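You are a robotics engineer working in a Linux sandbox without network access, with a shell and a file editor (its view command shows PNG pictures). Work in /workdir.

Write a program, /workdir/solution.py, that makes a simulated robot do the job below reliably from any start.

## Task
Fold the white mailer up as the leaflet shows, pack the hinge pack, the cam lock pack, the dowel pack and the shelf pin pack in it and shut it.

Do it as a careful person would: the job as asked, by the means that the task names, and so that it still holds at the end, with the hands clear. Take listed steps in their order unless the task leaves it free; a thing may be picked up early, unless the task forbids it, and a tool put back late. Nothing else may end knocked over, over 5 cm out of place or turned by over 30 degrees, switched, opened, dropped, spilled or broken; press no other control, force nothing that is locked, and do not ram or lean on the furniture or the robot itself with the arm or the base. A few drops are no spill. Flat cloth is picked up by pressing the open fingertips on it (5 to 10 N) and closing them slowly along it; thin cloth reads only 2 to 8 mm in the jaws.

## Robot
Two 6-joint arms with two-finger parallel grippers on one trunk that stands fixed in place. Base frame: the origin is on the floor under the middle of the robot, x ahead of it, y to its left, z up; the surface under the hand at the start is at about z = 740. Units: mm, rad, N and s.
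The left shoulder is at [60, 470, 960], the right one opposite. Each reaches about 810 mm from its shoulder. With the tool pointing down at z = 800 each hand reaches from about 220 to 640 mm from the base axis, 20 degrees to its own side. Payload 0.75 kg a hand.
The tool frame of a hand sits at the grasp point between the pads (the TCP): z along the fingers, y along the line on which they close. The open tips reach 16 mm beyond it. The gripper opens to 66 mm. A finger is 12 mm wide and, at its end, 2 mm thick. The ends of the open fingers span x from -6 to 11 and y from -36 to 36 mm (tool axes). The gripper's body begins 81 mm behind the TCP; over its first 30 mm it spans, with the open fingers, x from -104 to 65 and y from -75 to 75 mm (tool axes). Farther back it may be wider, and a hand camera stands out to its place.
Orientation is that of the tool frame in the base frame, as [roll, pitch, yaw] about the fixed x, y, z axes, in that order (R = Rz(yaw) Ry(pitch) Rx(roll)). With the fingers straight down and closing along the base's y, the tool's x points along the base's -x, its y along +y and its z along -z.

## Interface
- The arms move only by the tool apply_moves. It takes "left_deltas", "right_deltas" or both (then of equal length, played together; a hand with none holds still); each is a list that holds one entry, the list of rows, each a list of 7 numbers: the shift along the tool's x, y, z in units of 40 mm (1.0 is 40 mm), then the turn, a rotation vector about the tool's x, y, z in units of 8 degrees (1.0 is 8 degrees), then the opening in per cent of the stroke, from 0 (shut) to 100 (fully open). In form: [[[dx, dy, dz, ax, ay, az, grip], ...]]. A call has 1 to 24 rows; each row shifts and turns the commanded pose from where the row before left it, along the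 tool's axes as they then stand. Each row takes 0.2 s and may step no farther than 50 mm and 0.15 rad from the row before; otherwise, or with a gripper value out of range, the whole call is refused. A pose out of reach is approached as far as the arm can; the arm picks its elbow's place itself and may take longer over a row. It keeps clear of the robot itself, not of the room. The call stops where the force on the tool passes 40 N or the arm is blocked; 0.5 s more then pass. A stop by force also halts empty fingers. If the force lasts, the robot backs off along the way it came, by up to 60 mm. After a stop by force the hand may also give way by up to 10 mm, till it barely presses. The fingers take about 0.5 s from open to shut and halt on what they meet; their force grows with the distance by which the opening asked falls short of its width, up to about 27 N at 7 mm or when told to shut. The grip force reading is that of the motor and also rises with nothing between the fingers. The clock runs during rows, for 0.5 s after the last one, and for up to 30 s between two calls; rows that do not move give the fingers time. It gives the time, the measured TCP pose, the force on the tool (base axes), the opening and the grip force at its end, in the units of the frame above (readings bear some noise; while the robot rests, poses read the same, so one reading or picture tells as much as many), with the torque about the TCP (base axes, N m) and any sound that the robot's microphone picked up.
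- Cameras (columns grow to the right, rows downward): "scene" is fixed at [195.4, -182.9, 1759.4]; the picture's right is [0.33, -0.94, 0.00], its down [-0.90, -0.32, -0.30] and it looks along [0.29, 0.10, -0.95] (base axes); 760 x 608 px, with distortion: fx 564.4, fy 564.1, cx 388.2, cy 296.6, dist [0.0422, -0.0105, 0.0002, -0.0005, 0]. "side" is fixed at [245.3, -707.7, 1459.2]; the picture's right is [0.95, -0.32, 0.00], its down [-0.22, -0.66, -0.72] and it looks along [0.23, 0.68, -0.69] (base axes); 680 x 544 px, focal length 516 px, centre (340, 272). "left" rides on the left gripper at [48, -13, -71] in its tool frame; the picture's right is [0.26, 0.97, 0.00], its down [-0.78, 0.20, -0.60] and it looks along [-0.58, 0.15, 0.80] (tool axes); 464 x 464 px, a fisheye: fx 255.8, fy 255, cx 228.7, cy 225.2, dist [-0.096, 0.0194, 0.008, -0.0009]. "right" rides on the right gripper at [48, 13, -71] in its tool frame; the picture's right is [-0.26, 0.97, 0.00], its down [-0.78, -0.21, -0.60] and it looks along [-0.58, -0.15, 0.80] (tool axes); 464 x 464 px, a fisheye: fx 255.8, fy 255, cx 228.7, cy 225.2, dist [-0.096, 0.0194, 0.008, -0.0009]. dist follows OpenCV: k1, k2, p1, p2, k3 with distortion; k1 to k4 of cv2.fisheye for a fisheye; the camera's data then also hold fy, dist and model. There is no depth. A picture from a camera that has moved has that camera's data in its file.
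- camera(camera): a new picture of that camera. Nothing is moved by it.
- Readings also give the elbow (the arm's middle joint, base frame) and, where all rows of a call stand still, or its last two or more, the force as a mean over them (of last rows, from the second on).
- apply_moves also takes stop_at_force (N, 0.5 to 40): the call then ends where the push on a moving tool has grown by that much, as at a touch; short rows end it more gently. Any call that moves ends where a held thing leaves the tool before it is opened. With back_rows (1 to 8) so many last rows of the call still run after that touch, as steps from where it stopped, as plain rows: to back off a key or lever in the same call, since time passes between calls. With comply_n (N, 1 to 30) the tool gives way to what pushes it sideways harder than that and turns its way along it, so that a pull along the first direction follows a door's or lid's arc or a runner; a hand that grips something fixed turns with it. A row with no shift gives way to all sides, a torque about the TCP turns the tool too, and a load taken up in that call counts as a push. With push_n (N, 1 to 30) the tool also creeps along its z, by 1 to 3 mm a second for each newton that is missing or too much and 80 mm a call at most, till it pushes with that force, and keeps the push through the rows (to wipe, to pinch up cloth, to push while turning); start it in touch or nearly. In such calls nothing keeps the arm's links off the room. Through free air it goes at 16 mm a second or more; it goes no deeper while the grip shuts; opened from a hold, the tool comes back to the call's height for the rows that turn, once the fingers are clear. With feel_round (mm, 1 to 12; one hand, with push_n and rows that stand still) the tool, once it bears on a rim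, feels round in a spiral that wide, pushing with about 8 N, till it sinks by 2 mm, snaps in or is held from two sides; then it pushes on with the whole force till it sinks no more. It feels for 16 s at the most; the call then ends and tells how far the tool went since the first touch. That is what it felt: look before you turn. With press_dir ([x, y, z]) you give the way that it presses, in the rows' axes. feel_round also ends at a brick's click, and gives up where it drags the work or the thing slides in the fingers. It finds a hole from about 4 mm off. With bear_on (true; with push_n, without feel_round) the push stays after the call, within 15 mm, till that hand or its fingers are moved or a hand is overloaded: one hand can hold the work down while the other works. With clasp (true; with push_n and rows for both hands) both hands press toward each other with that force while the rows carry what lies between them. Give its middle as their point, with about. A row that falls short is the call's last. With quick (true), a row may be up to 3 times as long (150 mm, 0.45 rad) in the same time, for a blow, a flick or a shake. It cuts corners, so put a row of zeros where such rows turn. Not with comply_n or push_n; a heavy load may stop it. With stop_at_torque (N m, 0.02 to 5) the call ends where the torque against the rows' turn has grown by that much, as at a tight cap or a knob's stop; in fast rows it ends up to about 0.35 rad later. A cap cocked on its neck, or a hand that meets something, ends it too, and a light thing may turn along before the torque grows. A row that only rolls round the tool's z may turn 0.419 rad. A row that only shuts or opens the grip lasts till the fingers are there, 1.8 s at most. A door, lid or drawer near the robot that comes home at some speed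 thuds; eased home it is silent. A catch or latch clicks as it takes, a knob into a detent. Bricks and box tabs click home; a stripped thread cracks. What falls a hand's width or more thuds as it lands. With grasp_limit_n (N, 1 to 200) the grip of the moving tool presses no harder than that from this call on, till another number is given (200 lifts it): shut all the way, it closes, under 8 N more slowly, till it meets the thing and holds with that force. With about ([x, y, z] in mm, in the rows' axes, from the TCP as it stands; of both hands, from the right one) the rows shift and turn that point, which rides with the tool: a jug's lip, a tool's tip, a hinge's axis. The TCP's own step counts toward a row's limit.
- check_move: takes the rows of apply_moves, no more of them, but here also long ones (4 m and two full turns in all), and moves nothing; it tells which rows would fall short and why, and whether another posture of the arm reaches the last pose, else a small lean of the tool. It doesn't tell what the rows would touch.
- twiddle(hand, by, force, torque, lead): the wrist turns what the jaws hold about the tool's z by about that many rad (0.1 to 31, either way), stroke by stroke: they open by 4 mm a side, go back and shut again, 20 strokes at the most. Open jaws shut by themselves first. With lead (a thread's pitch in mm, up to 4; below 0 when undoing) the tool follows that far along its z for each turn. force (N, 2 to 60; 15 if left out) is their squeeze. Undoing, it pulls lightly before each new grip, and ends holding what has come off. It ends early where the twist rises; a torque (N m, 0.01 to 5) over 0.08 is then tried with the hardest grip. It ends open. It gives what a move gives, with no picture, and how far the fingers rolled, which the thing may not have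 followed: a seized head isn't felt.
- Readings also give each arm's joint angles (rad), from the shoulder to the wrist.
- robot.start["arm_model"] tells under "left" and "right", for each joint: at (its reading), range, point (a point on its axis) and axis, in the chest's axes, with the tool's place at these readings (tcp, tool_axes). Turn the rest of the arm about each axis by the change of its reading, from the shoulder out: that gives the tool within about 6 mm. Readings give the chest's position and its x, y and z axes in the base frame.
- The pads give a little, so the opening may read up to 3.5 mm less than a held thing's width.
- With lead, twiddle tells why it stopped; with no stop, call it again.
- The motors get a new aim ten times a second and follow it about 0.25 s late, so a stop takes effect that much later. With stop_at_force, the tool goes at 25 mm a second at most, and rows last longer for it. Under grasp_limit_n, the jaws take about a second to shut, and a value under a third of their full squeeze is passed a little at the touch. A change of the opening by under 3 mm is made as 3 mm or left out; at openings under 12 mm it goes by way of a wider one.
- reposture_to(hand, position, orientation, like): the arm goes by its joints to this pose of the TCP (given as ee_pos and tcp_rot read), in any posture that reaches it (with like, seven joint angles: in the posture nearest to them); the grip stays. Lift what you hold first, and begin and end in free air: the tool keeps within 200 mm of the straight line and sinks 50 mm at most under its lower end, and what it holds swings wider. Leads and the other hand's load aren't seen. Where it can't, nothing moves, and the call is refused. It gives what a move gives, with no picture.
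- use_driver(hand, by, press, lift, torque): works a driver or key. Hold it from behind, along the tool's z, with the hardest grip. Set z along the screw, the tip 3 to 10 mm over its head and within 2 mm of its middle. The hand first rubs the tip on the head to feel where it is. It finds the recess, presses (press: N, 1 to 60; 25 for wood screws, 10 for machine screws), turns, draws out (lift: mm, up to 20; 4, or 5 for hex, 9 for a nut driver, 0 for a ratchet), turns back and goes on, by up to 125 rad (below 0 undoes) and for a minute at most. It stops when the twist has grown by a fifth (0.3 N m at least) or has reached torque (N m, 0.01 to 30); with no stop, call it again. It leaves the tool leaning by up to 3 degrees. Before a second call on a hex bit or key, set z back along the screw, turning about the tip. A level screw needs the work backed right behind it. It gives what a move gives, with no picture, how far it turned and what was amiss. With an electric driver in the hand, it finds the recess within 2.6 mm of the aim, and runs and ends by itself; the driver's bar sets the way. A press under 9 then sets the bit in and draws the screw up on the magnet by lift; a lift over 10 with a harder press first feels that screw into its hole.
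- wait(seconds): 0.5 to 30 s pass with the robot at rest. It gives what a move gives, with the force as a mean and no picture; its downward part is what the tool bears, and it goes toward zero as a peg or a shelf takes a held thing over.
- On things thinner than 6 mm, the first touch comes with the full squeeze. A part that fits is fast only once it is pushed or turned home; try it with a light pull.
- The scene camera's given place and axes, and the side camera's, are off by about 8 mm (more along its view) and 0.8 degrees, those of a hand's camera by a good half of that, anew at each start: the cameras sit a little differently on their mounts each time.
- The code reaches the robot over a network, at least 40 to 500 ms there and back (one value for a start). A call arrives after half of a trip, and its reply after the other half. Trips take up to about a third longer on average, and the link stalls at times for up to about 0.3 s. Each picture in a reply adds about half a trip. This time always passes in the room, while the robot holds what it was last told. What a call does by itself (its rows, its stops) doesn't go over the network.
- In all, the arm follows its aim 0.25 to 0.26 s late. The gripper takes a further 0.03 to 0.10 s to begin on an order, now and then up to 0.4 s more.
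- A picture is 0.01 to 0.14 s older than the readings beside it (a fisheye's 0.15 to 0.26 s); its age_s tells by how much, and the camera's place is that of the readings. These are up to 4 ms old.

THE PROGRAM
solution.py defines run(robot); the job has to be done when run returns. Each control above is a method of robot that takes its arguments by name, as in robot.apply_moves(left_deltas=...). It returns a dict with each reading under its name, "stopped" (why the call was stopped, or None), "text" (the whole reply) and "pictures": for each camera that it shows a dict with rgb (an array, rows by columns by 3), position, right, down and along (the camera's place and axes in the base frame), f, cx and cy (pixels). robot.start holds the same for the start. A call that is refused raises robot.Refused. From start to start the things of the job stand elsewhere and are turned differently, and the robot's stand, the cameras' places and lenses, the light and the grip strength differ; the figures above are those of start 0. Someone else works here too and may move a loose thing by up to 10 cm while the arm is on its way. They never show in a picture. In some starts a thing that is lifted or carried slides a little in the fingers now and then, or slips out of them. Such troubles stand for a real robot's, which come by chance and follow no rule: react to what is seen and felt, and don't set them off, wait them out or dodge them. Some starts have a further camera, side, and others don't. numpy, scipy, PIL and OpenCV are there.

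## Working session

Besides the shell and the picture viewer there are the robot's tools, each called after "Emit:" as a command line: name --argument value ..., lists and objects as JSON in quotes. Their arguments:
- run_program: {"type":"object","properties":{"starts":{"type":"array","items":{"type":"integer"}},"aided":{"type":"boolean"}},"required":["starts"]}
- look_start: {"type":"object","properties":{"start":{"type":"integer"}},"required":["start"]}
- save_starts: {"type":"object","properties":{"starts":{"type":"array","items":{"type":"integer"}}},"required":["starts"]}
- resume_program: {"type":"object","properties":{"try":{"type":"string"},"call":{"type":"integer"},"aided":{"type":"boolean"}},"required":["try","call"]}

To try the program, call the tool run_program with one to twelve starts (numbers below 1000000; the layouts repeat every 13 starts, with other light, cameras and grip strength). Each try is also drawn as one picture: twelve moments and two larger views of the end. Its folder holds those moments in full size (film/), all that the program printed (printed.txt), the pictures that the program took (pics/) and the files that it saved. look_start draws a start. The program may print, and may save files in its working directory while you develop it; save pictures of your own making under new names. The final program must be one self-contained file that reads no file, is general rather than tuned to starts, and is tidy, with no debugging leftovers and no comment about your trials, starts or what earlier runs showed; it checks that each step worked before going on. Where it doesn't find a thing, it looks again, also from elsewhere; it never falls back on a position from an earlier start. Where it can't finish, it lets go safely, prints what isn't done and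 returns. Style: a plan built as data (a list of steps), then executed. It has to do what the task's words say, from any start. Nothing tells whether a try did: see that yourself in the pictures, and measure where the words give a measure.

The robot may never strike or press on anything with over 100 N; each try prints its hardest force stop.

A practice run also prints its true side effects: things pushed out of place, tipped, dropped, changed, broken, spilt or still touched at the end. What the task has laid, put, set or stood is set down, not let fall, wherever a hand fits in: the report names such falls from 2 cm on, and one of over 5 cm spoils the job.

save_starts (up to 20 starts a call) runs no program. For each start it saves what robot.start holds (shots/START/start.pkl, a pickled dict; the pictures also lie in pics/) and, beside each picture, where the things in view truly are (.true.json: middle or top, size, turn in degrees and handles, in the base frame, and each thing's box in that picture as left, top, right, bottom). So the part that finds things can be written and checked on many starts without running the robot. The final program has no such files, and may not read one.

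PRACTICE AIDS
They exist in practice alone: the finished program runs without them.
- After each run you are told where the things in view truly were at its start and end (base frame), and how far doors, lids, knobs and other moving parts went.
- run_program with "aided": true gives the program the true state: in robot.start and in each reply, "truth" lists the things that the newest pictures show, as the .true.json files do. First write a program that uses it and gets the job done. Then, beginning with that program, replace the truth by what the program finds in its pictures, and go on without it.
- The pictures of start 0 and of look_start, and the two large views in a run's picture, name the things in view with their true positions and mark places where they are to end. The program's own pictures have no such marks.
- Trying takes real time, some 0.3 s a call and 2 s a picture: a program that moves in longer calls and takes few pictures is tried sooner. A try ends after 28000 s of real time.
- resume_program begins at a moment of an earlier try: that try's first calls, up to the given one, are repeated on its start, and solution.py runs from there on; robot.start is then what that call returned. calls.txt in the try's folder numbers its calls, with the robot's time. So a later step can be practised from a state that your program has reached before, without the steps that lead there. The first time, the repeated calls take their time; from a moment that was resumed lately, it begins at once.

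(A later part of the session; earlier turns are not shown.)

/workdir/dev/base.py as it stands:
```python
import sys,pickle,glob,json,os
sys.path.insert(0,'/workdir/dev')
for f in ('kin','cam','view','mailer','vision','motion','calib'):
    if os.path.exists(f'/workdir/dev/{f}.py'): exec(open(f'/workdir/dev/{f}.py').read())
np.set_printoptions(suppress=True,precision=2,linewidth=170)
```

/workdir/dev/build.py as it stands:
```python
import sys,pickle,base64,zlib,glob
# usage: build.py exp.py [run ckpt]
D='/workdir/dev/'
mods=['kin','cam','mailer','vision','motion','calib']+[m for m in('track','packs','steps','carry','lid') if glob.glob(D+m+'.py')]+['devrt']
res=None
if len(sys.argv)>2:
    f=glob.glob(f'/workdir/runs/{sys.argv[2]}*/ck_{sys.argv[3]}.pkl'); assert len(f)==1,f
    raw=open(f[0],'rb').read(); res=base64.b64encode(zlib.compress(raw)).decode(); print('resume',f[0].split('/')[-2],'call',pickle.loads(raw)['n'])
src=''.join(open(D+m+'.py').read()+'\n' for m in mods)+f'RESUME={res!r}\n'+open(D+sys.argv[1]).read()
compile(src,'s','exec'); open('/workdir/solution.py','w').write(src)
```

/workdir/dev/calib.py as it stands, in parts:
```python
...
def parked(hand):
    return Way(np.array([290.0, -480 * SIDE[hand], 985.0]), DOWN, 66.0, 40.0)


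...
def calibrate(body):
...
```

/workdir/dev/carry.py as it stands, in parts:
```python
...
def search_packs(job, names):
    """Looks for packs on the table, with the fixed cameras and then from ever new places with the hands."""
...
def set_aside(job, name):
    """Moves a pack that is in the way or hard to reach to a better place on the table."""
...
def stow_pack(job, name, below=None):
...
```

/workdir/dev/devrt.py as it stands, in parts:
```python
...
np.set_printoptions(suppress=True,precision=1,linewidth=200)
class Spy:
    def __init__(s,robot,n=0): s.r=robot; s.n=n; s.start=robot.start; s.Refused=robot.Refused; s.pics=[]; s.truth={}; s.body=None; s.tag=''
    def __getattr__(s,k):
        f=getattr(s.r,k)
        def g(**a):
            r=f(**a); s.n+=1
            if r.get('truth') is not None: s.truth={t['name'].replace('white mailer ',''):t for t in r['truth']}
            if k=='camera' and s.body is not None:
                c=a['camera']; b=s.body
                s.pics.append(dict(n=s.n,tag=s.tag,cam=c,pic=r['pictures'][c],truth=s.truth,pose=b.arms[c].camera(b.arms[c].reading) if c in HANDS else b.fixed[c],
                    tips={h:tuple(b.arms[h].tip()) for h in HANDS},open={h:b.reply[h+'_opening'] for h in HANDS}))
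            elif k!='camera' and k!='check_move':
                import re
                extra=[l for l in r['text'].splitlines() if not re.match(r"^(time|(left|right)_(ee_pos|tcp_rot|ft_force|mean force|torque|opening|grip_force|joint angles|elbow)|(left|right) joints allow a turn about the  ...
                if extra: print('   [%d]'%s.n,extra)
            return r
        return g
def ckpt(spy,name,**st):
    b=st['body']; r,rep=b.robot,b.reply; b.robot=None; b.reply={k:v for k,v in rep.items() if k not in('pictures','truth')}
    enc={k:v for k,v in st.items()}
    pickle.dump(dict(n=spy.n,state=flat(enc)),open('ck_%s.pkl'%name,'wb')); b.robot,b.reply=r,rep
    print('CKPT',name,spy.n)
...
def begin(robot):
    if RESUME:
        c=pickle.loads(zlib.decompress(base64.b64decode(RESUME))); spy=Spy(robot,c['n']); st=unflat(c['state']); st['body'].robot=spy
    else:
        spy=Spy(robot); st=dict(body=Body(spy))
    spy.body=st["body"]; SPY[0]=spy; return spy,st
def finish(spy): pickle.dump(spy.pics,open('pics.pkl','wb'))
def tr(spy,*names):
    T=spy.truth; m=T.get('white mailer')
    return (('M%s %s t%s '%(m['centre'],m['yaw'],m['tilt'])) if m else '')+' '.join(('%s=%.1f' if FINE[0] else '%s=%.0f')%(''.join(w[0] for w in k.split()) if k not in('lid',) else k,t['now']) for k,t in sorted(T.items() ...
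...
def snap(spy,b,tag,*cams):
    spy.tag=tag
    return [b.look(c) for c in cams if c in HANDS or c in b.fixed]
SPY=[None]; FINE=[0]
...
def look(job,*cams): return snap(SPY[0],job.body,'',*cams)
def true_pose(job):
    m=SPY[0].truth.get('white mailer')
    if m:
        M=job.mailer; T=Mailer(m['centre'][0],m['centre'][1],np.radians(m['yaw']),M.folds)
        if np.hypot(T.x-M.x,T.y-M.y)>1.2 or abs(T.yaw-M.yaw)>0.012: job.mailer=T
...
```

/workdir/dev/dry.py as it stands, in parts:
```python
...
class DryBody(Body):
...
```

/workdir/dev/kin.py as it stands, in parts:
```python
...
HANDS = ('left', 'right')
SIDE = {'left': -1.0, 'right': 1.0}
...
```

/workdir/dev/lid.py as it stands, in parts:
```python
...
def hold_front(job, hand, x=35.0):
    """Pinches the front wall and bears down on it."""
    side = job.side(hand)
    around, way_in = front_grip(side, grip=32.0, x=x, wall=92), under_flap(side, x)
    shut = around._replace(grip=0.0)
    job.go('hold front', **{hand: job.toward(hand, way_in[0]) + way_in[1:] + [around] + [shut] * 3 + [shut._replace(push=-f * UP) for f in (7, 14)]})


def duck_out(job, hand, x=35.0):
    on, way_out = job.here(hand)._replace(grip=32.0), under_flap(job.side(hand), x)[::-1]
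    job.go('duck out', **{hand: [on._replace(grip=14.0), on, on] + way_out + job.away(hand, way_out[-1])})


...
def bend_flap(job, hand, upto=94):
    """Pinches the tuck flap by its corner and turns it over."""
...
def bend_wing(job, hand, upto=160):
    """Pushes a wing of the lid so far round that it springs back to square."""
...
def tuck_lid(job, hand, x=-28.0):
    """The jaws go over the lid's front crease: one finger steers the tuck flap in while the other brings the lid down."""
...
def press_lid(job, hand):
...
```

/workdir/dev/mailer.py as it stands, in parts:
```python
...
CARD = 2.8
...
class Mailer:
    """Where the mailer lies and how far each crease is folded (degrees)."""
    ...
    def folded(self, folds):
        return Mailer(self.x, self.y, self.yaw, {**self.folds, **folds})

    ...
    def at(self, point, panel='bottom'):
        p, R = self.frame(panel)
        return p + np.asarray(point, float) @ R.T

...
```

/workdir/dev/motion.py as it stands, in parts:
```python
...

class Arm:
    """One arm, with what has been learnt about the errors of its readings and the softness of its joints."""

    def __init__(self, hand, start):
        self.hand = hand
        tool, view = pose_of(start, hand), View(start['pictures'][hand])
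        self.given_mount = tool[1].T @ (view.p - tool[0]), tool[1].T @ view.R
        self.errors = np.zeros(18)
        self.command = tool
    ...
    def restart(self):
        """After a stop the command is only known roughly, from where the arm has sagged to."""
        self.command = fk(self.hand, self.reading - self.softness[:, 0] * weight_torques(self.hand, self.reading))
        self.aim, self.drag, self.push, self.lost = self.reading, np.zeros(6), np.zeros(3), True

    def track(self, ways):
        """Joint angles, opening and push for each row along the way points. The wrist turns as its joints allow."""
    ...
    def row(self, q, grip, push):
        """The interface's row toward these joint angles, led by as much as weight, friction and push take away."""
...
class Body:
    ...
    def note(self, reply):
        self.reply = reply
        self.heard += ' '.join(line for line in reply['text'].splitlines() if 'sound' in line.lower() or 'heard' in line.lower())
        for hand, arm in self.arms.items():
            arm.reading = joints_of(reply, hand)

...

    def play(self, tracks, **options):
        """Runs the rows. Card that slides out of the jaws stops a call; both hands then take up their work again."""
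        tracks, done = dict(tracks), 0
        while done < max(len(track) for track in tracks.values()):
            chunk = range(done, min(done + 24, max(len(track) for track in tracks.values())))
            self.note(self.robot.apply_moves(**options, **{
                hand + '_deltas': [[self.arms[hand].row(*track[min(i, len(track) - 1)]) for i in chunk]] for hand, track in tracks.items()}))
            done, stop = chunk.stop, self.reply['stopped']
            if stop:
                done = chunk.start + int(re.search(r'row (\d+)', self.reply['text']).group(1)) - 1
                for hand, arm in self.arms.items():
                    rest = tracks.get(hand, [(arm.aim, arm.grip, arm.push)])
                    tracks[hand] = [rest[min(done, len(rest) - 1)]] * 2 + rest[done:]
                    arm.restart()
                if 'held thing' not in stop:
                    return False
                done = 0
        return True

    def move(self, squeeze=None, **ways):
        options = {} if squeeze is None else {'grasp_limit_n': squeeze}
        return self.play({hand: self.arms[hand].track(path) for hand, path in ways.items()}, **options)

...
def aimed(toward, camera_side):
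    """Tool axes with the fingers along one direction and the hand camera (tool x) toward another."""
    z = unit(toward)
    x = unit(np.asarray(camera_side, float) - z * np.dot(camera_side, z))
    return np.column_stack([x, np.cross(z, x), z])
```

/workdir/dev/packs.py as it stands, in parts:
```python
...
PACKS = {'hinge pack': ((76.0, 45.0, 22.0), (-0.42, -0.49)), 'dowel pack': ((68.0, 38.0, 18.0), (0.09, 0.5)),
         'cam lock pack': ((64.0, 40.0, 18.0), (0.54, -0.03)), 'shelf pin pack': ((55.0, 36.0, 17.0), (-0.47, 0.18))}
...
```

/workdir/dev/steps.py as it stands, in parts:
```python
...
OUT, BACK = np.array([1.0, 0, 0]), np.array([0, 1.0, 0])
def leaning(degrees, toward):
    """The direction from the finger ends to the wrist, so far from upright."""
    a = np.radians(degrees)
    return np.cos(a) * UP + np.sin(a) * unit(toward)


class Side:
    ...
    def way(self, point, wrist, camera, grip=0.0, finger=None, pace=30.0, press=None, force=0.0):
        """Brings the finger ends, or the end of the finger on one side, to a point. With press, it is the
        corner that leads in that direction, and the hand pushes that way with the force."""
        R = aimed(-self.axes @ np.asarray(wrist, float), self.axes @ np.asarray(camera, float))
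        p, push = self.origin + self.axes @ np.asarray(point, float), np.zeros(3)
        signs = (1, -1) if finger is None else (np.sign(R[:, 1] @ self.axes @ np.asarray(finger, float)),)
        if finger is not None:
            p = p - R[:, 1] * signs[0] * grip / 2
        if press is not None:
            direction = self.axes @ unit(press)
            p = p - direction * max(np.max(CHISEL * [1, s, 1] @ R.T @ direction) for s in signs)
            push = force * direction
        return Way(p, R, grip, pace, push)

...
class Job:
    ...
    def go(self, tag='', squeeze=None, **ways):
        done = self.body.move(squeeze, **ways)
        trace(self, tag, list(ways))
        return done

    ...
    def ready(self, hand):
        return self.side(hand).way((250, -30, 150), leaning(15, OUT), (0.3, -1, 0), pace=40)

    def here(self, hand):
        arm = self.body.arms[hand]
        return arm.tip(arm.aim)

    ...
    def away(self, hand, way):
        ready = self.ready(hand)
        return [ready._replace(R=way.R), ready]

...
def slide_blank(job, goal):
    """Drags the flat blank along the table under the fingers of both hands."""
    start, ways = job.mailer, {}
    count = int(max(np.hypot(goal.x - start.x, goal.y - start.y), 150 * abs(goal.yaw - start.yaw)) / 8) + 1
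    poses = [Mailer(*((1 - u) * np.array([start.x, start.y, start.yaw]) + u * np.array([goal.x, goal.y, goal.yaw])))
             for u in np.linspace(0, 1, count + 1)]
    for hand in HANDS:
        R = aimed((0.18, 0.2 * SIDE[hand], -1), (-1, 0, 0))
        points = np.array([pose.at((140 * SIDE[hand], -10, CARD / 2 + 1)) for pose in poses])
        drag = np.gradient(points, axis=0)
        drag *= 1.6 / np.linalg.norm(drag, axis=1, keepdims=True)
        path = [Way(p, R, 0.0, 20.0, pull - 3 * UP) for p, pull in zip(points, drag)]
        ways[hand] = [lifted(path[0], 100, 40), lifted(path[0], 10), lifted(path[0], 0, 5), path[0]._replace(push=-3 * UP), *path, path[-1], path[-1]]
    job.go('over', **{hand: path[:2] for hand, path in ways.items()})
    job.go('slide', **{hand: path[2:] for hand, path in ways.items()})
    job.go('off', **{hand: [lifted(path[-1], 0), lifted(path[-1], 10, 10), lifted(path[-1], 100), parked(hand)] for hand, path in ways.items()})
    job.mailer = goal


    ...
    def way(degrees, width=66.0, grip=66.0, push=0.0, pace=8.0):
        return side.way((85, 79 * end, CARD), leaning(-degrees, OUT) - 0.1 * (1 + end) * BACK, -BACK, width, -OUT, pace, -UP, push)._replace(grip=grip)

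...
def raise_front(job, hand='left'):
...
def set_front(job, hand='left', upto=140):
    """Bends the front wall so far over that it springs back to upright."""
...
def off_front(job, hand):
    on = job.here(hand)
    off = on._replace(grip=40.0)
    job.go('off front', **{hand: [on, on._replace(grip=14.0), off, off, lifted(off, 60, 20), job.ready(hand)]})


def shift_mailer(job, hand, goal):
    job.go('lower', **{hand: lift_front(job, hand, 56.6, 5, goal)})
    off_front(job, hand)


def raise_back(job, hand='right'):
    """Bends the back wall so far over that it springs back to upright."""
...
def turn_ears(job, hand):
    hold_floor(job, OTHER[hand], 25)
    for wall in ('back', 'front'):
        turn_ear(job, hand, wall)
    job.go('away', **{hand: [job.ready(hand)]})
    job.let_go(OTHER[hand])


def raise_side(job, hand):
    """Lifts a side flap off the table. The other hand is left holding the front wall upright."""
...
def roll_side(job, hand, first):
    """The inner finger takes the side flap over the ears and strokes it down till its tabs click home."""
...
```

```bash
cd /workdir/dev; python3 - <<'E'
s=open('steps.py').read()
s=s.replace("return self.side(hand).way((250, -30, 150), leaning(15, OUT), (0.3, -1, 0), pace=40)","return self.side(hand).way((250, -30, 150), leaning(36, (1, -0.15, 0)), (0.3, -1, 0), None, pace=40)")
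s=s.replace('''        R = aimed(-self.axes @ np.asarray(wrist, float)''','''        R = aimed(-self.axes @ np.asarray(wrist, float)''')
open('steps.py','w').write(s)
s=open('devrt.py').read()
s+='''NAMES={'front wall':'front','back wall':'back','lid':'lid','tuck flap':'flap',**{h+a:h+b for h in HANDS for a,b in ((' front ear',' front ear'),(' back ear',' back ear'),(' outer wall',' outer'),(' wall top',' top'),(' inner wall',' inner'),(' lid wing',' wing'))}}
def survey(job,tag,parkd=False):
    b=job.body; spy=SPY[0]
    b.move(**{h:[(parked(h) if parkd else job.ready(h))._replace(grip=66.0)]*3 for h in HANDS}); T={}
    for c in ('side','left','right','scene'):
        if c in HANDS and parkd: continue
        snap(spy,b,'@'+tag,c); T.update(spy.truth)
    spy.truth=T; true_pose(job); print('@',tag,tr(spy))
    job.mailer=job.mailer.folded({k:T[n]['now'] for n,k in NAMES.items() if n in T and k in ('lid','flap')})
    ckpt(spy,tag,body=b,M=job.mailer,packs=job.packs)
'''
open('devrt.py','w').write(s)
E
cat > exp32.py <<'E'
def run(robot):
    spy,st=begin(robot); b=st['body']
    if 'M' not in st: st['M']=calibrate(b)
    job=Job(b,st['M']); job.packs=st.get('packs',{})
    def packs():
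        search_packs(job,list(PACKS))
        for n in PACKS: set_aside(job,n)
    def stow(n,below=None):
        h=stow_pack(job,n,below); look(job,h); job.go('away',**{h:job.away(h,job.here(h))})
    def lwing(): hold_front(job,'right'); bend_wing(job,'left',156); job.go('away',left=[job.ready('left')]); off_front(job,'right')
    def flap(): hold_front(job,'left'); bend_flap(job,'right'); bend_wing(job,'right',156); job.go('away',right=[job.ready('right')]); duck_out(job,'left')
    def side(h): raise_side(job,h); roll_side(job,h,h=='left')
    plan=[('cal',lambda:0),('aside',packs),('slid',lambda:slide_blank(job,Mailer(350,0,np.radians(-104)))),('front',lambda:raise_front(job)),('setfront',lambda:set_front(job)),
          ('back',lambda:raise_back(job)),('sq',lambda:shift_mailer(job,'left',(370,0,np.radians(-90)))),('lears',lambda:turn_ears(job,'left')),('ears',lambda:turn_ears(job,'right')),
          ('lroll',lambda:side('left')),('tray',lambda:side('right')),('p1',lambda:stow('hinge pack')),('p2',lambda:stow('dowel pack')),('p3',lambda:stow('cam lock pack','hinge pack')),('p4',lambda:stow('shelf pin pack','dowel pack')),
          ('lwing',lwing),('wings',flap),('tuck',lambda:tuck_lid(job,'right')),('shut',lambda:press_lid(job,'right'))]
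    names=[n for n,_ in plan]
    try:
        for n,f in plan[names.index(AFTER)+1 if AFTER else 0:]:
            f(); survey(job,n,n in('cal','aside'))
    except Unfinished as e: print('UNFINISHED',e)
    finally: finish(spy); print('.\n'*1500)
E
sed -i "s/f'RESUME={res!r}\\\\n'/f'RESUME={res!r}\\\\nAFTER={(sys.argv[3] if res else None)!r}\\\\n'/" build.py; cat build.py | tail -3
cat > pr.py <<'E'
# usage: pr.py run [first last] : compact print of a run's output ; no range: only the summary lines
import sys,glob,re
L=[l for l in open(glob.glob(f'/workdir/runs/{sys.argv[1]}*/printed.txt')[0]).read().splitlines() if l.strip() not in('.','')]
on=False
for l in L:
    m=re.match(r'(\d+) ',l)
    if len(sys.argv)>2:
        if m: on=int(sys.argv[2])<=int(m.group(1))<=int(sys.argv[3])
        if on: print(re.sub(r'\[ +','[',re.sub(r'  +',' ',l)).replace('.0,',',').replace('.0]',']')[:230])
    elif not m: print(l.replace('.0,',',').replace('.0]',']')[:190],end=' ' if l.startswith('@') else '\n')
E
python3 build.py exp32.py
```

```text
    raw=open(f[0],'rb').read(); res=base64.b64encode(zlib.compress(raw)).decode(); print('resume',f[0].split('/')[-2],'call',pickle.loads(raw)['n'])
src=''.join(open(D+m+'.py').read()+'\n' for m in mods)+f'RESUME={res!r}\nAFTER={(sys.argv[3] if res else None)!r}\n'+open(D+sys.argv[1]).read()
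compile(src,'s','exec'); open('/workdir/solution.py','w').write(src)
```

Emit:
run_program --starts '[1]' --aided true

```text
start 1: the program ran to its end; ended at 154 s after 81 calls; force stops 1, the hardest at 40 N; side effects: none; picture: runs/063_start1/film.png
truly, at the start (base frame, mm): white mailer middle [302.0, 1.0, 741.0], turned -111.0 degrees; hinge pack middle [290.0, 371.0, 751.0], turned -83.0 degrees; white mailer inside top [306.0, 0.0, 743.0], turned -111.0 degrees; cam lock pack middle [456.0, 302.0, 749.0], turned 85.0 degrees; dowel pack middle [433.0, -359.0, 749.0], turned 56.0 degrees; shelf pin pack middle [510.0, -232.0, 748.0], turned -66.0 degrees; white mailer right lid wing middle [422.0, -162.0, 741.0], turned to 0.0 degrees (shut 90.0, open 0.0); white mailer right back ear middle [337.0, -141.0, 741.0], turned to 0.0 degrees (shut 90.0, open 0.0); white mailer lid middle [461.0, -61.0, 741.0], turned to -0.0 degrees (shut 90.0, open 0.0); white mailer back wall middle [382.0, -30.0, 741.0], turned to -0.0 degrees (shut 90.0, open 0.0); white mailer right outer wall middle [256.0, -118.0, 741.0], turned to -0.0 degrees (shut 90.0, open 0.0); white mailer right wall top middle [244.0, -149.0, 741.0], turned to 0.0 degrees (shut 90.0, open 0.0); white mailer right inner wall middle [232.0, -179.0, 741.0], turned to 0.0 degrees (shut 90.0, open 0.0); white mailer tuck flap middle [536.0, -90.0, 741.0], turned to -0.0 degrees (shut 90.0, open 0.0); white mailer left outer wall middle [349.0, 121.0, 741.0], turned to -0.0 degrees (shut 90.0, open 0.0); white mailer left wall top middle [361.0, 151.0, 741.0], turned to 0.0 degrees (shut 90.0, open 0.0)
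truly, at the end (base frame, mm): white mailer middle [317.0, 4.0, 742.0], turned -116.0 degrees; hinge pack middle [300.0, 443.0, 751.0], turned -83.0 degrees; white mailer inside top [321.0, 2.0, 743.0], turned -116.0 degrees; cam lock pack middle [461.0, 345.0, 749.0], turned 85.0 degrees; dowel pack middle [433.0, -359.0, 749.0], turned 56.0 degrees; shelf pin pack middle [543.0, -341.0, 748.0], turned -65.0 degrees; white mailer left front ear middle [293.0, 149.0, 742.0], turned to -0.0 degrees (shut 90.0, open 0.0); white mailer left outer wall middle [373.0, 119.0, 742.0], turned to 0.0 degrees (shut 90.0, open 0.0); white mailer front wall middle [240.0, 41.0, 742.0], turned to -0.1 degrees (shut 90.0, open 0.0); white mailer left wall top middle [387.0, 148.0, 742.0], turned to -0.0 degrees (shut 90.0, open 0.0); white mailer left inner wall middle [402.0, 177.0, 742.0], turned to -0.0 degrees (shut 90.0, open 0.0); white mailer right inner wall middle [232.0, -170.0, 742.0], turned to -0.0 degrees (shut 90.0, open 0.0); white mailer left back ear middle [446.0, 74.0, 742.0], turned to 0.0 degrees (shut 90.0, open 0.0); white mailer right wall top middle [247.0, -141.0, 742.0], turned to -0.0 degrees (shut 90.0, open 0.0); white mailer back wall middle [394.0, -34.0, 742.0], turned to 0.0 degrees (shut 90.0, open 0.0); white mailer right outer wall middle [261.0, -111.0, 742.0], turned to 0.0 degrees (shut 90.0, open 0.0)
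truly, parts that move: white mailer right lid wing turns from 90 (shut) to 0 (open) degrees: 0 at the start, 0 to 0 on the way, 0 at the end; white mailer right back ear turns from 90 (shut) to 0 (open) degrees: 0 at the start, 0 to 0 on the way, 0 at the end; white mailer lid turns from 90 (shut) to 0 (open) degrees: -0 at the start, -0 to -0 on the way, -0 at the end; white mailer back wall turns from 90 (shut) to 0 (open) degrees: -0 at the start, -0 to -0 on the way, 0 at the end; white mailer right outer wall turns from 90 (shut) to 0 (open) degrees: -0 at the start, -0 to -0 on the way, 0 at the end; white mailer right wall top turns from 90 (shut) to 0 (open) degrees: 0 at the start, 0 to 0 on the way, -0 at the end; white mailer right inner wall turns from 90 (shut) to 0 (open) degrees: 0 at the start, 0 to 0 on the way, -0 at the end; white mailer tuck flap turns from 90 (shut) to 0 (open) degrees: -0 at the start, -0 to -0 on the way, -0 at the end

.
.
.
.
.
.
.
.
.
.
.
.
.
.
.
.
.
.
.
.
.
.
.
.
.
.
.
.
.
.
.
.
.
.
.
.
.
.
.
.
.
.
.
.
.
.
.
.
.
.
.
.
.
.
.
.
.
.
.
.
.
.
.
.
.
.
.
.
.
.
.
.
.
.
.
.
.
.
.
.
.
.
.
.
.
.
.
.
.
.
.
.
.
.
.
.
.
.
.
.
.
.
.
.
.
.
.
.
.
.
.
.
.
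.
.
.
.
.
.
.
.
.
.
.
.
.
.
.
.
.
.
.
.
.
.
.
.
.
.
.
.
.
.
.
.
.
.
.
.
.
.
.
.
.
.
.
.
.
.
.
.
.
.
.
.
.
.
.
.
.
.
.
.
.
.
.
.
.
.
.
.
.
.
.
.
.
.
.
.
.
.
.
.
.
.
.
.
.
.
.
.
.
.
.
.
.
.
.
.
.
.
.
.
.
.
.
.
.
.
.
.
.
.
.
.
.
.
.
.
.
.
.
.
.
.
.
.
.
.
.
.
.
.
.
.
.
.
.
.
.
.
.
.
.
.
.
.
.
.
.
.
.
.
.
.
.
.
.
.
.
.
.
.
.
.
.
.
.
.
.
.
.
.
.
.
.
.
.
.
.
.
.
.
.
.
.
.
.
.
.
.
.
.
.
.
.
.
.
.
.
.
.
.
.
.
.
.
.
.
.
.
.
.
.
.
.
.
.
.
.
.
.
.
.
.
.
.
.
.
.
.
.
.
.
.
.
.
.
.
.
.
.
.
.
.
.
.
.
.
.
.
.
.
.
.
.
.
.
.
.
.
.
.
.
.
.
.
.
.
.
.
.
.
.
.
.
.
.
.
.
.
.
.
.
.
.
.
.
.
.
.
.
.
.
.
.
.
.
.
.
.
.
.
.
.
.
.
.
.
.
.
.
.
.
.
.
.
.
.
.
.
.
.
.
.
.
.
.
.
.
.
.
.
.
.
.
.
.
.
.
.
.
.
.
.
.
.
.
.
.
.
.
.
.
.
.
.
.
.
.
.
.
.
.
.
.
.
.
.
.
.
.
.
.
.
.
.
.
.
.
.
.
.
.
.
.
.
.
.
.
.
.
.
.
.
.
.
.
.
.
.
.
.
.
.
.
.
.
.
.
.
.
.
.
.
.
.
.
.
.
.
.
.
.
.
.
.
.
.
.
.
.
.
.
.
.
.
.
.
.
.
.
.
.
.
.
.
.
.
.
.
.
.
.
.
.
.
.
.
.
.
.
.
.
.
.
.
.
.
.
.
.
.
.
.
.
.
.
.
.
.
.
.
.
.
.
.
.
.
.
.
.
.
.
.
.
.
.
.
.
.
.
.
.
.
.
.
.
.
.
.
.
.
.
.
.
.
.
.
.
.
.
.
.
.
.
.
.
.
.
.
.
.
.
.
.
.
.
.
.
.
.
.
.
.
.
.
.
.
.
.
.
.
.
.
.
.
.
.
.
.
.
.
.
.
.
.
.
.
.
.
.
.
.
.
.
.
.
.
.
.
.
.
.
.
.
.
.
.
.
.
.
.
.
.
.
.
.
.
.
.
.
.
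.
.
.
.
.
.
.
.
.
.
.
.
.
.
.
.
.
.
.
.
.
.
.
.
.
.
.
.
.
.
.
.
.
.
.
.
.
.
.
.
.
.
.
.
.
.
.
.
.
.
.
.
.
.
.
.
.
.
.
.
.
.
.
.
.
.
.
.
.
.
.
.
.
.
.
.
.
.
.
.
.
.
.
.
.
.
.
.
.
.
.
.
.
.
.
.
.
.
.
.
.
.
.
.
.
.
.
.
.
.
.
.
.
.
.
.
.
.
.
.
.
.
.
.
.
.
.
.
.
.
.
.
.
.
.
.
.
.
.
.
.
.
.
.
.
.
.
.
.
.
.
.
.
.
.
.
.
.
.
.
.
.
.
.
.
.
.
.
.
.
.
.
.
.
.
.
.
.
.
.
.
.
.
.
.
.
.
.
.
.
.
.
.
.
.
.
.
.
.
.
.
.
.
.
.
.
.
.
.
.
.
.
.
.
.
.
.
.
.
.
.
.
.
.
.
.
.
.
.
.
.
.
.
.
.
.
.
.
.
.
.
.
.
.
.
.
.
.
.
.
.
.
.
.
.
.
.
.
.
.
.
.
.
.
.
.
.
.
.
.
.
.
.
.
.
.
.
.
.
.
.
.
.
.
.
.
.
.
.
.
.
.
.
.
.
.
.
.
.
.
.
.
.
.
.
.
.
.
.
.
.
.
.
.
.
.
.
.
.
.
.
.
.
.
.
.
.
.
.
.
.
.
.
.
.
.
.
.
.
.
.
.
.
.
.
.
.
.
.
.
.
.
.
.
.
.
.
.
.
.
.
.
.
.
.
.
.
.
.
.
.
.
.
.
.
.
.
.
.
.
.
.
.
.
.
.
.
.
.
.
.
.
.
.
.
.
.
.
.
.
.
.
.
.
.
.
.
.
.
.
.
.
.
.
.
.
.
.
.
.
.
.
.
.
.
.
.
.
.
.
.
.
.
.
.
.
.
.
.
.
.
.
.
.
.
.
.
.
.
.
.
.
.
.
.
.
.
.
.
.
.
.
.
.
.
.
.
.
.
.
.
.
.
.
.
.
.
.
.
.
.
.
.
.
.
.
.
.
.
.
.
.
.
.
.
.
.
.
.
.
.
.
.
.
.
.
.
.
.
.
.
.
.
.
.
.
.
.
.
.
.
.
.
.
.
.
.
.
.
.
.
.
.
.
.
.
```

```bash
cd /workdir; python3 dev/pr.py 063
```

```text
calibration [0.1 1.8 0.6 2.8 1.1 0.8 2.  1.9 1.2 0.9 1.6 1.1 1.2 1.7 1.1 1.2 1.1 0.9 1. ]
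@ cal M[302, 1, 741] -111.0 t0  CKPT cal 37
@ aside M[302, 1, 741] -111.0 t0  CKPT aside 61
   [63] ["right hand out of reach, approached as far as the arm can: row 1 (row 1: the arm would meet the robot's body; short by 3.0 mm and 0.0 rad)"]
@ slid M[302, 1, 741] -111.0 t0  CKPT slid 69
   [70] ["left hand out of reach, approached as far as the arm can: row 14 (row 14: the arm would meet the robot's body; short by 4.0 mm and 0.0 rad)"]
   [76] ['stops so far: 1, the hardest at 40 N', 'stopped in row 7 (left hand): the force on the tool passed its limit at 40 N (the readings are from after the stop); the commanded pose is n
   [77] ['stops so far: 1, the hardest at 40 N']
   [78] ['stops so far: 1, the hardest at 40 N']
   [79] ['stops so far: 1, the hardest at 40 N']
   [80] ['stops so far: 1, the hardest at 40 N']
   [81] ['stops so far: 1, the hardest at 40 N']
UNFINISHED an ear could not be lifted off the table
```

```bash
cd /workdir; python3 dev/pr.py 063 62 81; sed -i "s/finally: finish(spy); print('.\\\\n'\*1500)/finally: finish(spy)/" dev/exp32.py; tail -2 dev/exp32.py; cat runs/026*/printed.txt | grep -E "over|slide|off" | head -5 | cut -c1-220
```

```text
62 over | l [-137.9 -7.6 14.3] e[2.1 2.4 0.5] F[1. 0.8 0.7] o0 | r [141.8 -10.4 15.6] e[1.8 -0.4 1.8] F[-1.4 -1.3 2.7] o0 M[302, 1, 741] -111.0 t0 
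 [63] ["right hand out of reach, approached as far as the arm can: row 1 (row 1: the arm would meet the robot's body; short by 3.0 mm and 0.0 rad)"]
63 slide | l [-137.9 -7.7 7.8] e[16.2 -25.9 4. ] F[1.1 2.4 1.8] o0 | r [141.8 -10.6 14.5] e[17.9 -62.9 10.7] F[-1.2 -0.3 1.7] o0 M[302, 1, 741] -111.0 t0 
64 off | l [-424.8 -212.2 252.2] e[18.1 -29.4 7.2] F[-0.3 -1.1 -3.2] o66 | r [472.2 92.8 257.6] e[18.8 -68.4 12.6] F[-0.3 -0.6 -1.7] o66 M[302, 1, 741] -111.0 t0 
@ slid M[302, 1, 741] -111.0 t0 
CKPT slid 69
 [70] ["left hand out of reach, approached as far as the arm can: row 14 (row 14: the arm would meet the robot's body; short by 4.0 mm and 0.0 rad)"]
70 over | l [-101.5 -115.2 2.4] e[16.5 -36.2 0.7] F[0.9 1.9 1.9] o66 M[302, 1, 741] -111.0 t0 
71 off | l [-99.4 -113.3 20. ] e[18.6 -34.3 10.3] F[-0.9 -0.9 -3.2] o66 M[302, 1, 741] -111.0 t0 
72 over | l [-100.7 -116.6 4.2] e[17.3 -37.6 2.1] F[0.4 -0.6 1.6] o66 M[302, 1, 741] -111.0 t0 
73 shut | l [-100.1 -118.3 2.5] e[14.4 -39.3 0.3] F[-2.6 -1.6 1. ] o51 M[302, 1, 741] -111.0 t0 
74 tilt | l [-88.9 -117.3 12.7] e[17.3 -38.3 -4.4] F[-3.5 -2.6 1.6] o51 M[302, 1, 741] -111.0 t0 
75 open | l [-111.4 -103.8 67.3] e[6.6 -24.8 4.5] F[3.4 3.8 -2.7] o66 M[302, 1, 742] -111.0 t0 
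 [76] ['stops so far: 1, the hardest at 40 N', 'stopped in row 7 (left hand): the force on the tool passed its limit at 40 N (the readings are from after the stop); the commanded pose is now the measured one']
76 over | l [-100.5 -107.7 10.5] e[0. 0. 0.] F[-0.4 -0.6 5.7] o66 M[302, 1, 742] -111.0 t0 
 [77] ['stops so far: 1, the hardest at 40 N']
77 off | l [-116.1 -81.3 7.3] e[1.9 -2.3 -2.5] F[-0.9 -0.9 -3.4] o66 M[318, 3, 742] -116.0 t0 
 [78] ['stops so far: 1, the hardest at 40 N']
78 over | l [-117.6 -80.3 2.2] e[0.4 -1.3 -0. ] F[-0. 2.3 20. ] o66 M[318, 3, 742] -116.0 t0 
 [79] ['stops so far: 1, the hardest at 40 N']
79 off | l [-117.7 -82.1 7.7] e[0.3 -3.1 -2.5] F[1.2 2.6 -3.2] o66 M[317, 3, 742] -116.0 t0 
 [80] ['stops so far: 1, the hardest at 40 N']
80 over | l [-120.3 -81. 1.8] e[-2.3 -2. -0.8] F[-0.6 0.2 19.6] o66 M[317, 3, 742] -116.0 t0 
 [81] ['stops so far: 1, the hardest at 40 N']
81 off | l [-121. -82.4 7.3] e[-3. -3.4 -3.3] F[1.4 1.9 -3.4] o66 M[317, 4, 742] -116.0 t0 
UNFINISHED an ear could not be lifted off the table
    except Unfinished as e: print('UNFINISHED',e)
    finally: finish(spy)
42 over | l [-141.2   -9.2   12.3] e[-1.2  0.8 -1.5] F[1.4 1.8 1.8] o0 | r [140.2  -9.5  12.6] e[ 0.2  0.5 -1.2] F[-0.6 -0.3  2.3] o0  M[343.0, -1.0, 742.0] -95.0 t0 
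43 slide | l [-139.5   28.5    2.8] e[ 0.7 -0.1 -1. ] F[-3.  -5.6  5.8] o0 | r [133.4 -31.8   3.2] e[ 0.8  2.6 -0.6] F[-1.1  4.7  3.6] o0  M[349.0, -1.0, 741.0] -104.0 t0 
44 off | l [-474.4  -93.3  246.3] e[0.1 1.4 1.3] F[ 0.6  0.3 -3. ] o66 | r [482.  -10.1 245.6] e[0.3 0.9 0.6] F[ 0.3 -1.7 -1.8] o66  M[349.0, -1.0, 742.0] -105.0 t0 
```

```bash
cd /workdir/dev; python3 - <<'E'
s=open('motion.py').read()
i=s.index('    def play('); j=s.index('    def move(')
s=s[:i]+'''    def play(self, tracks, **options):
        """Runs the rows. Card that slides out of the jaws stops a call; both hands then take up their work again."""
        tracks, done = dict(tracks), 0
        while done < max(map(len, tracks.values())):
            chunk = range(done, min(done + 24, max(map(len, tracks.values()))))
            self.note(self.robot.apply_moves(**options, **{
                hand + '_deltas': [[self.arms[hand].row(*track[min(i, len(track) - 1)]) for i in chunk]] for hand, track in tracks.items()}))
            done, stop = chunk.stop, self.reply['stopped'] or ('out of reach' in self.reply['text'] and 'a pose was out of reach')
            if stop:
                done = chunk.start + int(re.search(r'row (\\d+)', self.reply['text']).group(1)) - 1
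                for hand, arm in self.arms.items():
                    rest = tracks.get(hand, [(arm.aim, arm.grip, arm.push)])
                    tracks[hand] = [rest[min(done, len(rest) - 1)]] * 2 + rest[done:]
                    arm.restart()
                if 'held thing' not in stop:
                    raise Mishap(stop)
                done = 0

'''+s[j:]
s=s.replace('''class Arm:''','''class Mishap(Exception):
    """A step went wrong and has to be tried again."""


class Arm:''',1)
open('motion.py','w').write(s)
s=open('steps.py').read()
s=s.replace("pose.at((140 * SIDE[hand], -10, CARD / 2 + 1))","pose.at((122 * SIDE[hand], 86, CARD / 2 + 1))").replace("R = aimed((0.18, 0.2 * SIDE[hand], -1), (-1, 0, 0))","R = aimed((0.1, 0.25 * SIDE[hand], -1), (-1, 0, 0))")
open('steps.py','w').write(s)
s=open('devrt.py').read()
s=s.replace("class Spy:","""LOG=[]; say=print
def print(*a): LOG.append(' '.join(map(str,a)))
class Spy:""",1).replace("def finish(spy): pickle.dump(spy.pics,open('pics.pkl','wb'))","def finish(spy): pickle.dump(spy.pics,open('pics.pkl','wb')); open('log.txt','w').write('\\n'.join(LOG)); say(LOG[-1][:200])")
s=s.replace("if extra: print(","extra=[l for l in extra if not l.startswith('stops so far')]\n                if extra: print(")
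open('devrt.py','w').write(s)
E
sed -i 's/printed.txt/log.txt/' pr.py; sed -i 's/except Unfinished as e/except (Unfinished,Mishap) as e/' exp32.py
cat > ../tmp/l5.py <<'E'
exec(open('/workdir/dev/dry.py').read())
seen=set()
for s in range(13):
    T=[t for t in json.load(open(glob.glob(f'/workdir/shots/{s}/pics/*scene.true.json')[0]))['things'] if t['name']=='white mailer'][0]
    print(T['centre'],T['yaw']); job=Job(DryBody(),Mailer(*T['centre'][:2],np.radians(T['yaw']))); slide_blank(job,Mailer(350,0,np.radians(-104)))
E
python3 ../tmp/l5.py | grep -v "^over\|^off" | cut -c1-90; awk '{print $1,$2,$3,$4}' ../runs/058_start0/calls.txt | sed -n '1,4p;36p;50p;96p;116p;140p;185p;237p;306p;359p'
```

```text
[339.0, -84.0, 741.0] -121.0
slide        l+r rows  18 room 0.03(j1) step 0.13 table  65 plat  97 hands 126 body - fing
[302.0, 1.0, 741.0] -111.0
slide        l+r rows  14 room 0.41(j4) step 0.03 table  65 plat  85 hands 126 body - fing
[353.0, 53.0, 741.0] -97.0
slide        l+r rows  14 room 0.42(j1) step 0.04 table  65 plat 125 hands 134 body - fing
[356.0, -56.0, 741.0] -76.0
slide        l+r rows  17 room 0.42(j1) step 0.02 table  65 plat 123 hands 134 body - fing
[330.0, 42.0, 741.0] -86.0
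slide        l+r rows  13 room 0.42(j1) step 0.08 table  65 plat 125 hands 124 body - fing
[366.0, -1.0, 741.0] -57.0
slide        l+r rows  23 room 0.22(j1) step 0.06 table  65 plat 108 hands 122 body - fing
[357.0, -32.0, 741.0] -115.0
slide        l+r rows  12 room 0.24(j1) step 0.09 table  65 plat 119 hands 127 body - fing
[331.0, -77.0, 741.0] -79.0
slide        l+r rows  17 room 0.42(j1) step 0.02 table  65 plat 121 hands 131 body - fing
[311.0, 79.0, 741.0] -127.0
slide        l+r rows  19 room 0.42(j1) step 0.04 table  65 plat  53 hands 126 body - fing
[355.0, 50.0, 741.0] -94.0
slide        l+r rows  14 room 0.42(j1) step 0.05 table  65 plat 126 hands 126 body - fing
[369.0, 10.0, 741.0] -57.0
slide        l+r rows  23 room 0.18(j1) step 0.07 table  65 plat 111 hands 126 body - fing
[318.0, 57.0, 741.0] -115.0
slide        l+r rows  16 room 0.42(j1) step 0.03 table  65 plat  91 hands 127 body - fing
[334.0, -58.0, 741.0] -102.0
slide        l+r rows  15 room 0.35(j1) step 0.03 table  65 plat 128 hands 134 body - fing
1 2.0 s reposture_to
2 3.8 s reposture_to
3 3.9 s camera
4 4.7 s camera
36 65.9 s apply_moves
50 91.2 s apply_moves
96 419.6 s apply_moves
116 488.2 s apply_moves
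140 581.1 s apply_moves
185 732.7 s apply_moves
237 919.2 s apply_moves
306 1109.1 s apply_moves
359 1292.6 s apply_moves
```

```bash
cd /workdir/dev; sed -i 's/pose.at((122 \* SIDE\[hand\], 86,/pose.at((125 * SIDE[hand], 48,/' steps.py; python3 ../tmp/l5.py | grep "^slide" | awk '{print $6,$12}' | tr '\n' ';'; python3 build.py exp32.py
```

```text
0.23(j1) 63;0.36(j4) 49;0.47(j4) 104;0.47(j4) 104;0.43(j4) 104;0.36(j1) 85;0.37(j1) 95;0.47(j4) 96;0.45(j4) 21;0.47(j4) 104;0.33(j1) 88;0.46(j4) 56;0.39(j4) 101;
```

Emit:
run_program --starts '[1,4,8]' --aided true

```text
start 1: the program ran to its end; ended at 1002 s after 401 calls; force stops 0; side effects: none; picture: runs/064_start1/film.png
truly, at the start (base frame, mm): white mailer middle [302.0, 1.0, 741.0], turned -111.0 degrees; hinge pack middle [290.0, 371.0, 751.0], turned -83.0 degrees; white mailer inside top [306.0, 0.0, 743.0], turned -111.0 degrees; cam lock pack middle [456.0, 302.0, 749.0], turned 85.0 degrees; dowel pack middle [433.0, -359.0, 749.0], turned 56.0 degrees; shelf pin pack middle [510.0, -232.0, 748.0], turned -66.0 degrees; white mailer right lid wing middle [422.0, -162.0, 741.0], turned to 0.0 degrees (shut 90.0, open 0.0); white mailer right back ear middle [337.0, -141.0, 741.0], turned to 0.0 degrees (shut 90.0, open 0.0); white mailer lid middle [461.0, -61.0, 741.0], turned to -0.0 degrees (shut 90.0, open 0.0); white mailer back wall middle [382.0, -30.0, 741.0], turned to -0.0 degrees (shut 90.0, open 0.0); white mailer right outer wall middle [256.0, -118.0, 741.0], turned to -0.0 degrees (shut 90.0, open 0.0); white mailer right wall top middle [244.0, -149.0, 741.0], turned to 0.0 degrees (shut 90.0, open 0.0); white mailer right inner wall middle [232.0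, -179.0, 741.0], turned to 0.0 degrees (shut 90.0, open 0.0); white mailer tuck flap middle [536.0, -90.0, 741.0], turned to -0.0 degrees (shut 90.0, open 0.0); white mailer left outer wall middle [349.0, 121.0, 741.0], turned to -0.0 degrees (shut 90.0, open 0.0); white mailer left wall top middle [361.0, 151.0, 741.0], turned to 0.0 degrees (shut 90.0, open 0.0)
truly, at the end (base frame, mm): white mailer middle [378.0, -6.0, 741.0], turned -81.0 degrees; hinge pack middle [380.0, 27.0, 754.0], turned 10.0 degrees; cam lock pack middle [375.0, 25.0, 774.0], turned 9.0 degrees; dowel pack middle [390.0, -31.0, 752.0], turned -170.0 degrees; shelf pin pack middle [388.0, -32.0, 769.0], turned 10.0 degrees; white mailer left lid wing middle [370.0, 103.0, 834.0], turned to -3.3 degrees (shut 90.0, open 0.0); white mailer left wall top middle [362.0, 88.0, 800.0], turned to 94.3 degrees (shut 90.0, open 0.0); white mailer right wall top middle [393.0, -100.0, 801.0], turned to 89.8 degrees (shut 90.0, open 0.0); white mailer right lid wing middle [389.0, -89.0, 815.0], turned to 99.0 degrees (shut 90.0, open 0.0); white mailer left outer wall middle [362.0, 91.0, 771.0], turned to 89.6 degrees (shut 90.0, open 0.0); white mailer right outer wall middle [394.0, -103.0, 771.0], turned to 89.5 degrees (shut 90.0, open 0.0); white mailer left inner wall middle [363.0, 84.0, 771.0], turned to 85.0 degrees (shut 90.0, open 0.0); white mailer right inner wall middle [393.0, -96.0, 772.0], turned to 89.5 degrees (shut 90.0, open 0.0); white mailer tuck flap middle [319.0, -16.0, 855.0], turned to 53.4 degrees (shut 90.0, open 0.0); white mailer lid middle [388.0, -5.0, 832.0], turned to 53.7 degrees (shut 90.0, open 0.0); white mailer front wall middle [323.0, -15.0, 771.0],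 turned to 90.9 degrees (shut 90.0, open 0.0)
truly, parts that move: white mailer right lid wing turns from 90 (shut) to 0 (open) degrees: 0 at the start, 0 to 168.2 on the way, 99 at the end; white mailer right back ear turns from 90 (shut) to 0 (open) degrees: 0 at the start, -1.1 to 141.6 on the way, 89.5 at the end; white mailer lid turns from 90 (shut) to 0 (open) degrees: -0 at the start, -0.1 to 86.9 on the way, 53.7 at the end; white mailer back wall turns from 90 (shut) to 0 (open) degrees: -0 at the start, -0.1 to 91.3 on the way, 91.2 at the end; white mailer right outer wall turns from 90 (shut) to 0 (open) degrees: -0 at the start, -0 to 90.4 on the way, 89.5 at the end; white mailer right wall top turns from 90 (shut) to 0 (open) degrees: 0 at the start, 0 to 99.3 on the way, 89.8 at the end; white mailer right inner wall turns from 90 (shut) to 0 (open) degrees: 0 at the start, 0 to 109.5 on the way, 89.5 at the end; white mailer tuck flap turns from 90 (shut) to 0 (open) degrees: -0 at the start, -0 to 116.2 on the way, 53.4 at the end
CKPT shut 401

start 4: the program ran to its end; ended at 1108 s after 407 calls; force stops 0; side effects: sp mailer left roll is still touched; picture: runs/064_start4/film.png
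truly, at the start (base frame, mm): white mailer middle [330.0, 42.0, 741.0], turned -86.0 degrees; hinge pack middle [310.0, 368.0, 751.0], turned -146.0 degrees; white mailer inside top [334.0, 42.0, 743.0], turned -86.0 degrees; cam lock pack middle [442.0, 282.0, 749.0], turned 2.0 degrees; dowel pack middle [369.0, -250.0, 749.0], turned 126.0 degrees; shelf pin pack middle [506.0, -282.0, 748.0], turned -17.0 degrees; white mailer right front ear middle [254.0, -83.0, 741.0], turned to -0.0 degrees (shut 90.0, open 0.0); white mailer right outer wall middle [339.0, -86.0, 741.0], turned to -0.0 degrees (shut 90.0, open 0.0); white mailer right wall top middle [341.0, -118.0, 741.0], turned to 0.0 degrees (shut 90.0, open 0.0); white mailer right inner wall middle [343.0, -151.0, 741.0], turned to 0.0 degrees (shut 90.0, open 0.0); white mailer front wall middle [245.0, 36.0, 741.0], turned to 0.0 degrees (shut 90.0, open 0.0); white mailer right back ear middle [423.0, -72.0, 741.0], turned to 0.0 degrees (shut 90.0, open 0.0); white mailer back wall middle [416.0, 48.0, 741.0], turned to -0.0 degrees (shut 90.0, open 0.0); white mailer left back ear middle [406.0, 168.0, 741.0], turned to 0.0 degrees (shut 90.0, open 0.0); white mailer left lid wing middle [494.0, 162.0, 741.0], turned to 0.0 degrees (shut 90.0, open 0.0); white mailer left inner wall middle [317.0, 235.0, 741.0], turned to 0.0 degrees (shut 90.0, open 0.0)
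truly, at the end (base frame, mm): white mailer middle [294.0, 395.0, 783.0], turned -89.0 degrees; white mailer left wall top middle [279.0, 468.0, 866.0], turned to 87.3 degrees (shut 90.0, open 0.0); white mailer left lid wing middle [280.0, 463.0, 849.0], turned to 94.9 degrees (shut 90.0, open 0.0); white mailer left inner wall middle [286.0, 473.0, 839.0], turned to 92.0 degrees (shut 90.0, open 0.0); white mailer left outer wall middle [286.0, 480.0, 840.0], turned to 89.5 degrees (shut 90.0, open 0.0); white mailer left front ear middle [256.0, 479.0, 831.0], turned to 89.5 degrees (shut 90.0, open 0.0); white mailer lid middle [280.0, 375.0, 844.0], turned to 81.9 degrees (shut 90.0, open 0.0); white mailer back wall middle [342.0, 383.0, 823.0], turned to 91.1 degrees (shut 90.0, open 0.0); white mailer tuck flap middle [231.0, 384.0, 814.0], turned to 96.9 degrees (shut 90.0, open 0.0); white mailer front wall middle [232.0, 389.0, 798.0], turned to 89.9 degrees (shut 90.0, open 0.0); white mailer right lid wing middle [282.0, 298.0, 797.0], turned to 88.7 degrees (shut 90.0, open 0.0); white mailer right wall top middle [282.0, 286.0, 809.0], turned to 89.5 degrees (shut 90.0, open 0.0); white mailer right inner wall middle [288.0, 298.0, 784.0], turned to 89.8 degrees (shut 90.0, open 0.0); white mailer right outer wall middle [288.0, 292.0, 781.0], turned to 89.5 degrees (shut 90.0, open 0.0)
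truly, parts that move: white mailer right front ear turns from 90 (shut) to 0 (open) degrees: -0 at the start, -21 to 137.1 on the way, 89.5 at the end; white mailer right outer wall turns from 90 (shut) to 0 (open) degrees: -0 at the start, -0 to 90.4 on the way, 89.5 at the end; white mailer right wall top turns from 90 (shut) to 0 (open) degrees: 0 at the start, 0 to 98.8 on the way, 89.5 at the end; white mailer right inner wall turns from 90 (shut) to 0 (open) degrees: 0 at the start, 0 to 107.6 on the way, 89.8 at the end; white mailer front wall turns from 90 (shut) to 0 (open) degrees: 0 at the start, 0 to 143.9 on the way, 89.9 at the end; white mailer right back ear turns from 90 (shut) to 0 (open) degrees: 0 at the start, -1.1 to 132.1 on the way, 89.5 at the end; white mailer back wall turns from 90 (shut) to 0 (open) degrees: -0 at the start, -0 to 91.3 on the way, 91.1 at the end; white mailer left back ear turns from 90 (shut) to 0 (open) degrees: 0 at the start, -8.6 to 136.3 on the way, 89.5 at the end
CKPT shut 407

start 8: the program ran to its end; ended at 961 s after 394 calls; force stops 0; side effects: none; picture: runs/064_start8/film.png
truly, at the start (base frame, mm): white mailer middle [311.0, 79.0, 741.0], turned -127.0 degrees; hinge pack middle [431.0, 451.0, 751.0], turned -54.0 degrees; white mailer inside top [314.0, 77.0, 743.0], turned -127.0 degrees; cam lock pack middle [458.0, 341.0, 749.0], turned 115.0 degrees; dowel pack middle [369.0, -223.0, 749.0], turned 82.0 degrees; shelf pin pack middle [522.0, -258.0, 748.0], turned 5.0 degrees; white mailer right back ear middle [307.0, -67.0, 741.0], turned to 0.0 degrees (shut 90.0, open 0.0); white mailer right lid wing middle [383.0, -110.0, 741.0], turned to 0.0 degrees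 (shut 90.0, open 0.0); white mailer back wall middle [380.0, 28.0, 741.0], turned to -0.0 degrees (shut 90.0, open 0.0); white mailer lid middle [447.0, -22.0, 741.0], turned to -0.0 degrees (shut 90.0, open 0.0); white mailer right outer wall middle [234.0, -24.0, 741.0], turned to -0.0 degrees (shut 90.0, open 0.0); white mailer right wall top middle [215.0, -50.0, 741.0], turned to 0.0 degrees (shut 90.0, open 0.0); white mailer right inner wall middle [195.0, -76.0, 741.0], turned to 0.0 degrees (shut 90.0, open 0.0); white mailer tuck flap middle [512.0, -70.0, 741.0], turned to -0.0 degrees (shut 90.0, open 0.0); white mailer right front ear middle [171.0, 33.0, 741.0], turned to -0.0 degrees (shut 90.0, open 0.0); white mailer left front ear middle [314.0, 226.0, 741.0], turned to -0.0 degrees (shut 90.0, open 0.0)
truly, at the end (base frame, mm): white mailer middle [377.0, 3.0, 741.0], turned -87.0 degrees; white mailer right wall top middle [381.0, -92.0, 800.0], turned to 90.7 degrees (shut 90.0, open 0.0); white mailer left wall top middle [373.0, 98.0, 801.0], turned to 89.7 degrees (shut 90.0, open 0.0); white mailer right outer wall middle [382.0, -95.0, 771.0], turned to 89.5 degrees (shut 90.0, open 0.0); white mailer left outer wall middle [373.0, 101.0, 771.0], turned to 89.5 degrees (shut 90.0, open 0.0); white mailer right inner wall middle [381.0, -88.0, 771.0], turned to 88.6 degrees (shut 90.0, open 0.0); white mailer left inner wall middle [373.0, 94.0, 772.0], turned to 89.6 degrees (shut 90.0, open 0.0); white mailer right lid wing middle [381.0, -82.0, 777.0], turned to 94.8 degrees (shut 90.0, open 0.0); white mailer left lid wing middle [374.0, 88.0, 777.0], turned to 96.2 degrees (shut 90.0, open 0.0); white mailer lid middle [377.0, 3.0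, 799.0], turned to 90.8 degrees (shut 90.0, open 0.0); white mailer tuck flap middle [323.0, 1.0, 770.0], turned to 88.8 degrees (shut 90.0, open 0.0); white mailer front wall middle [320.0, 0.0, 771.0], turned to 89.2 degrees (shut 90.0, open 0.0); white mailer back wall middle [433.0, 5.0, 771.0], turned to 91.2 degrees (shut 90.0, open 0.0)
truly, parts that move: white mailer right back ear turns from 90 (shut) to 0 (open) degrees: 0 at the start, -1 to 133.9 on the way, 89.5 at the end; white mailer right lid wing turns from 90 (shut) to 0 (open) degrees: 0 at the start, 0 to 161.2 on the way, 94.8 at the end; white mailer back wall turns from 90 (shut) to 0 (open) degrees: -0 at the start, -0 to 91.3 on the way, 91.2 at the end; white mailer lid turns from 90 (shut) to 0 (open) degrees: -0 at the start, -1.3 to 90.8 on the way, 90.8 at the end; white mailer right outer wall turns from 90 (shut) to 0 (open) degrees: -0 at the start, -0 to 90.4 on the way, 89.5 at the end; white mailer right wall top turns from 90 (shut) to 0 (open) degrees: 0 at the start, 0 to 98.7 on the way, 90.7 at the end; white mailer right inner wall turns from 90 (shut) to 0 (open) degrees: 0 at the start, 0 to 107.7 on the way, 88.6 at the end; white mailer tuck flap turns from 90 (shut) to 0 (open) degrees: -0 at the start, -0 to 123.2 on the way, 88.8 at the end
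CKPT shut 394
```

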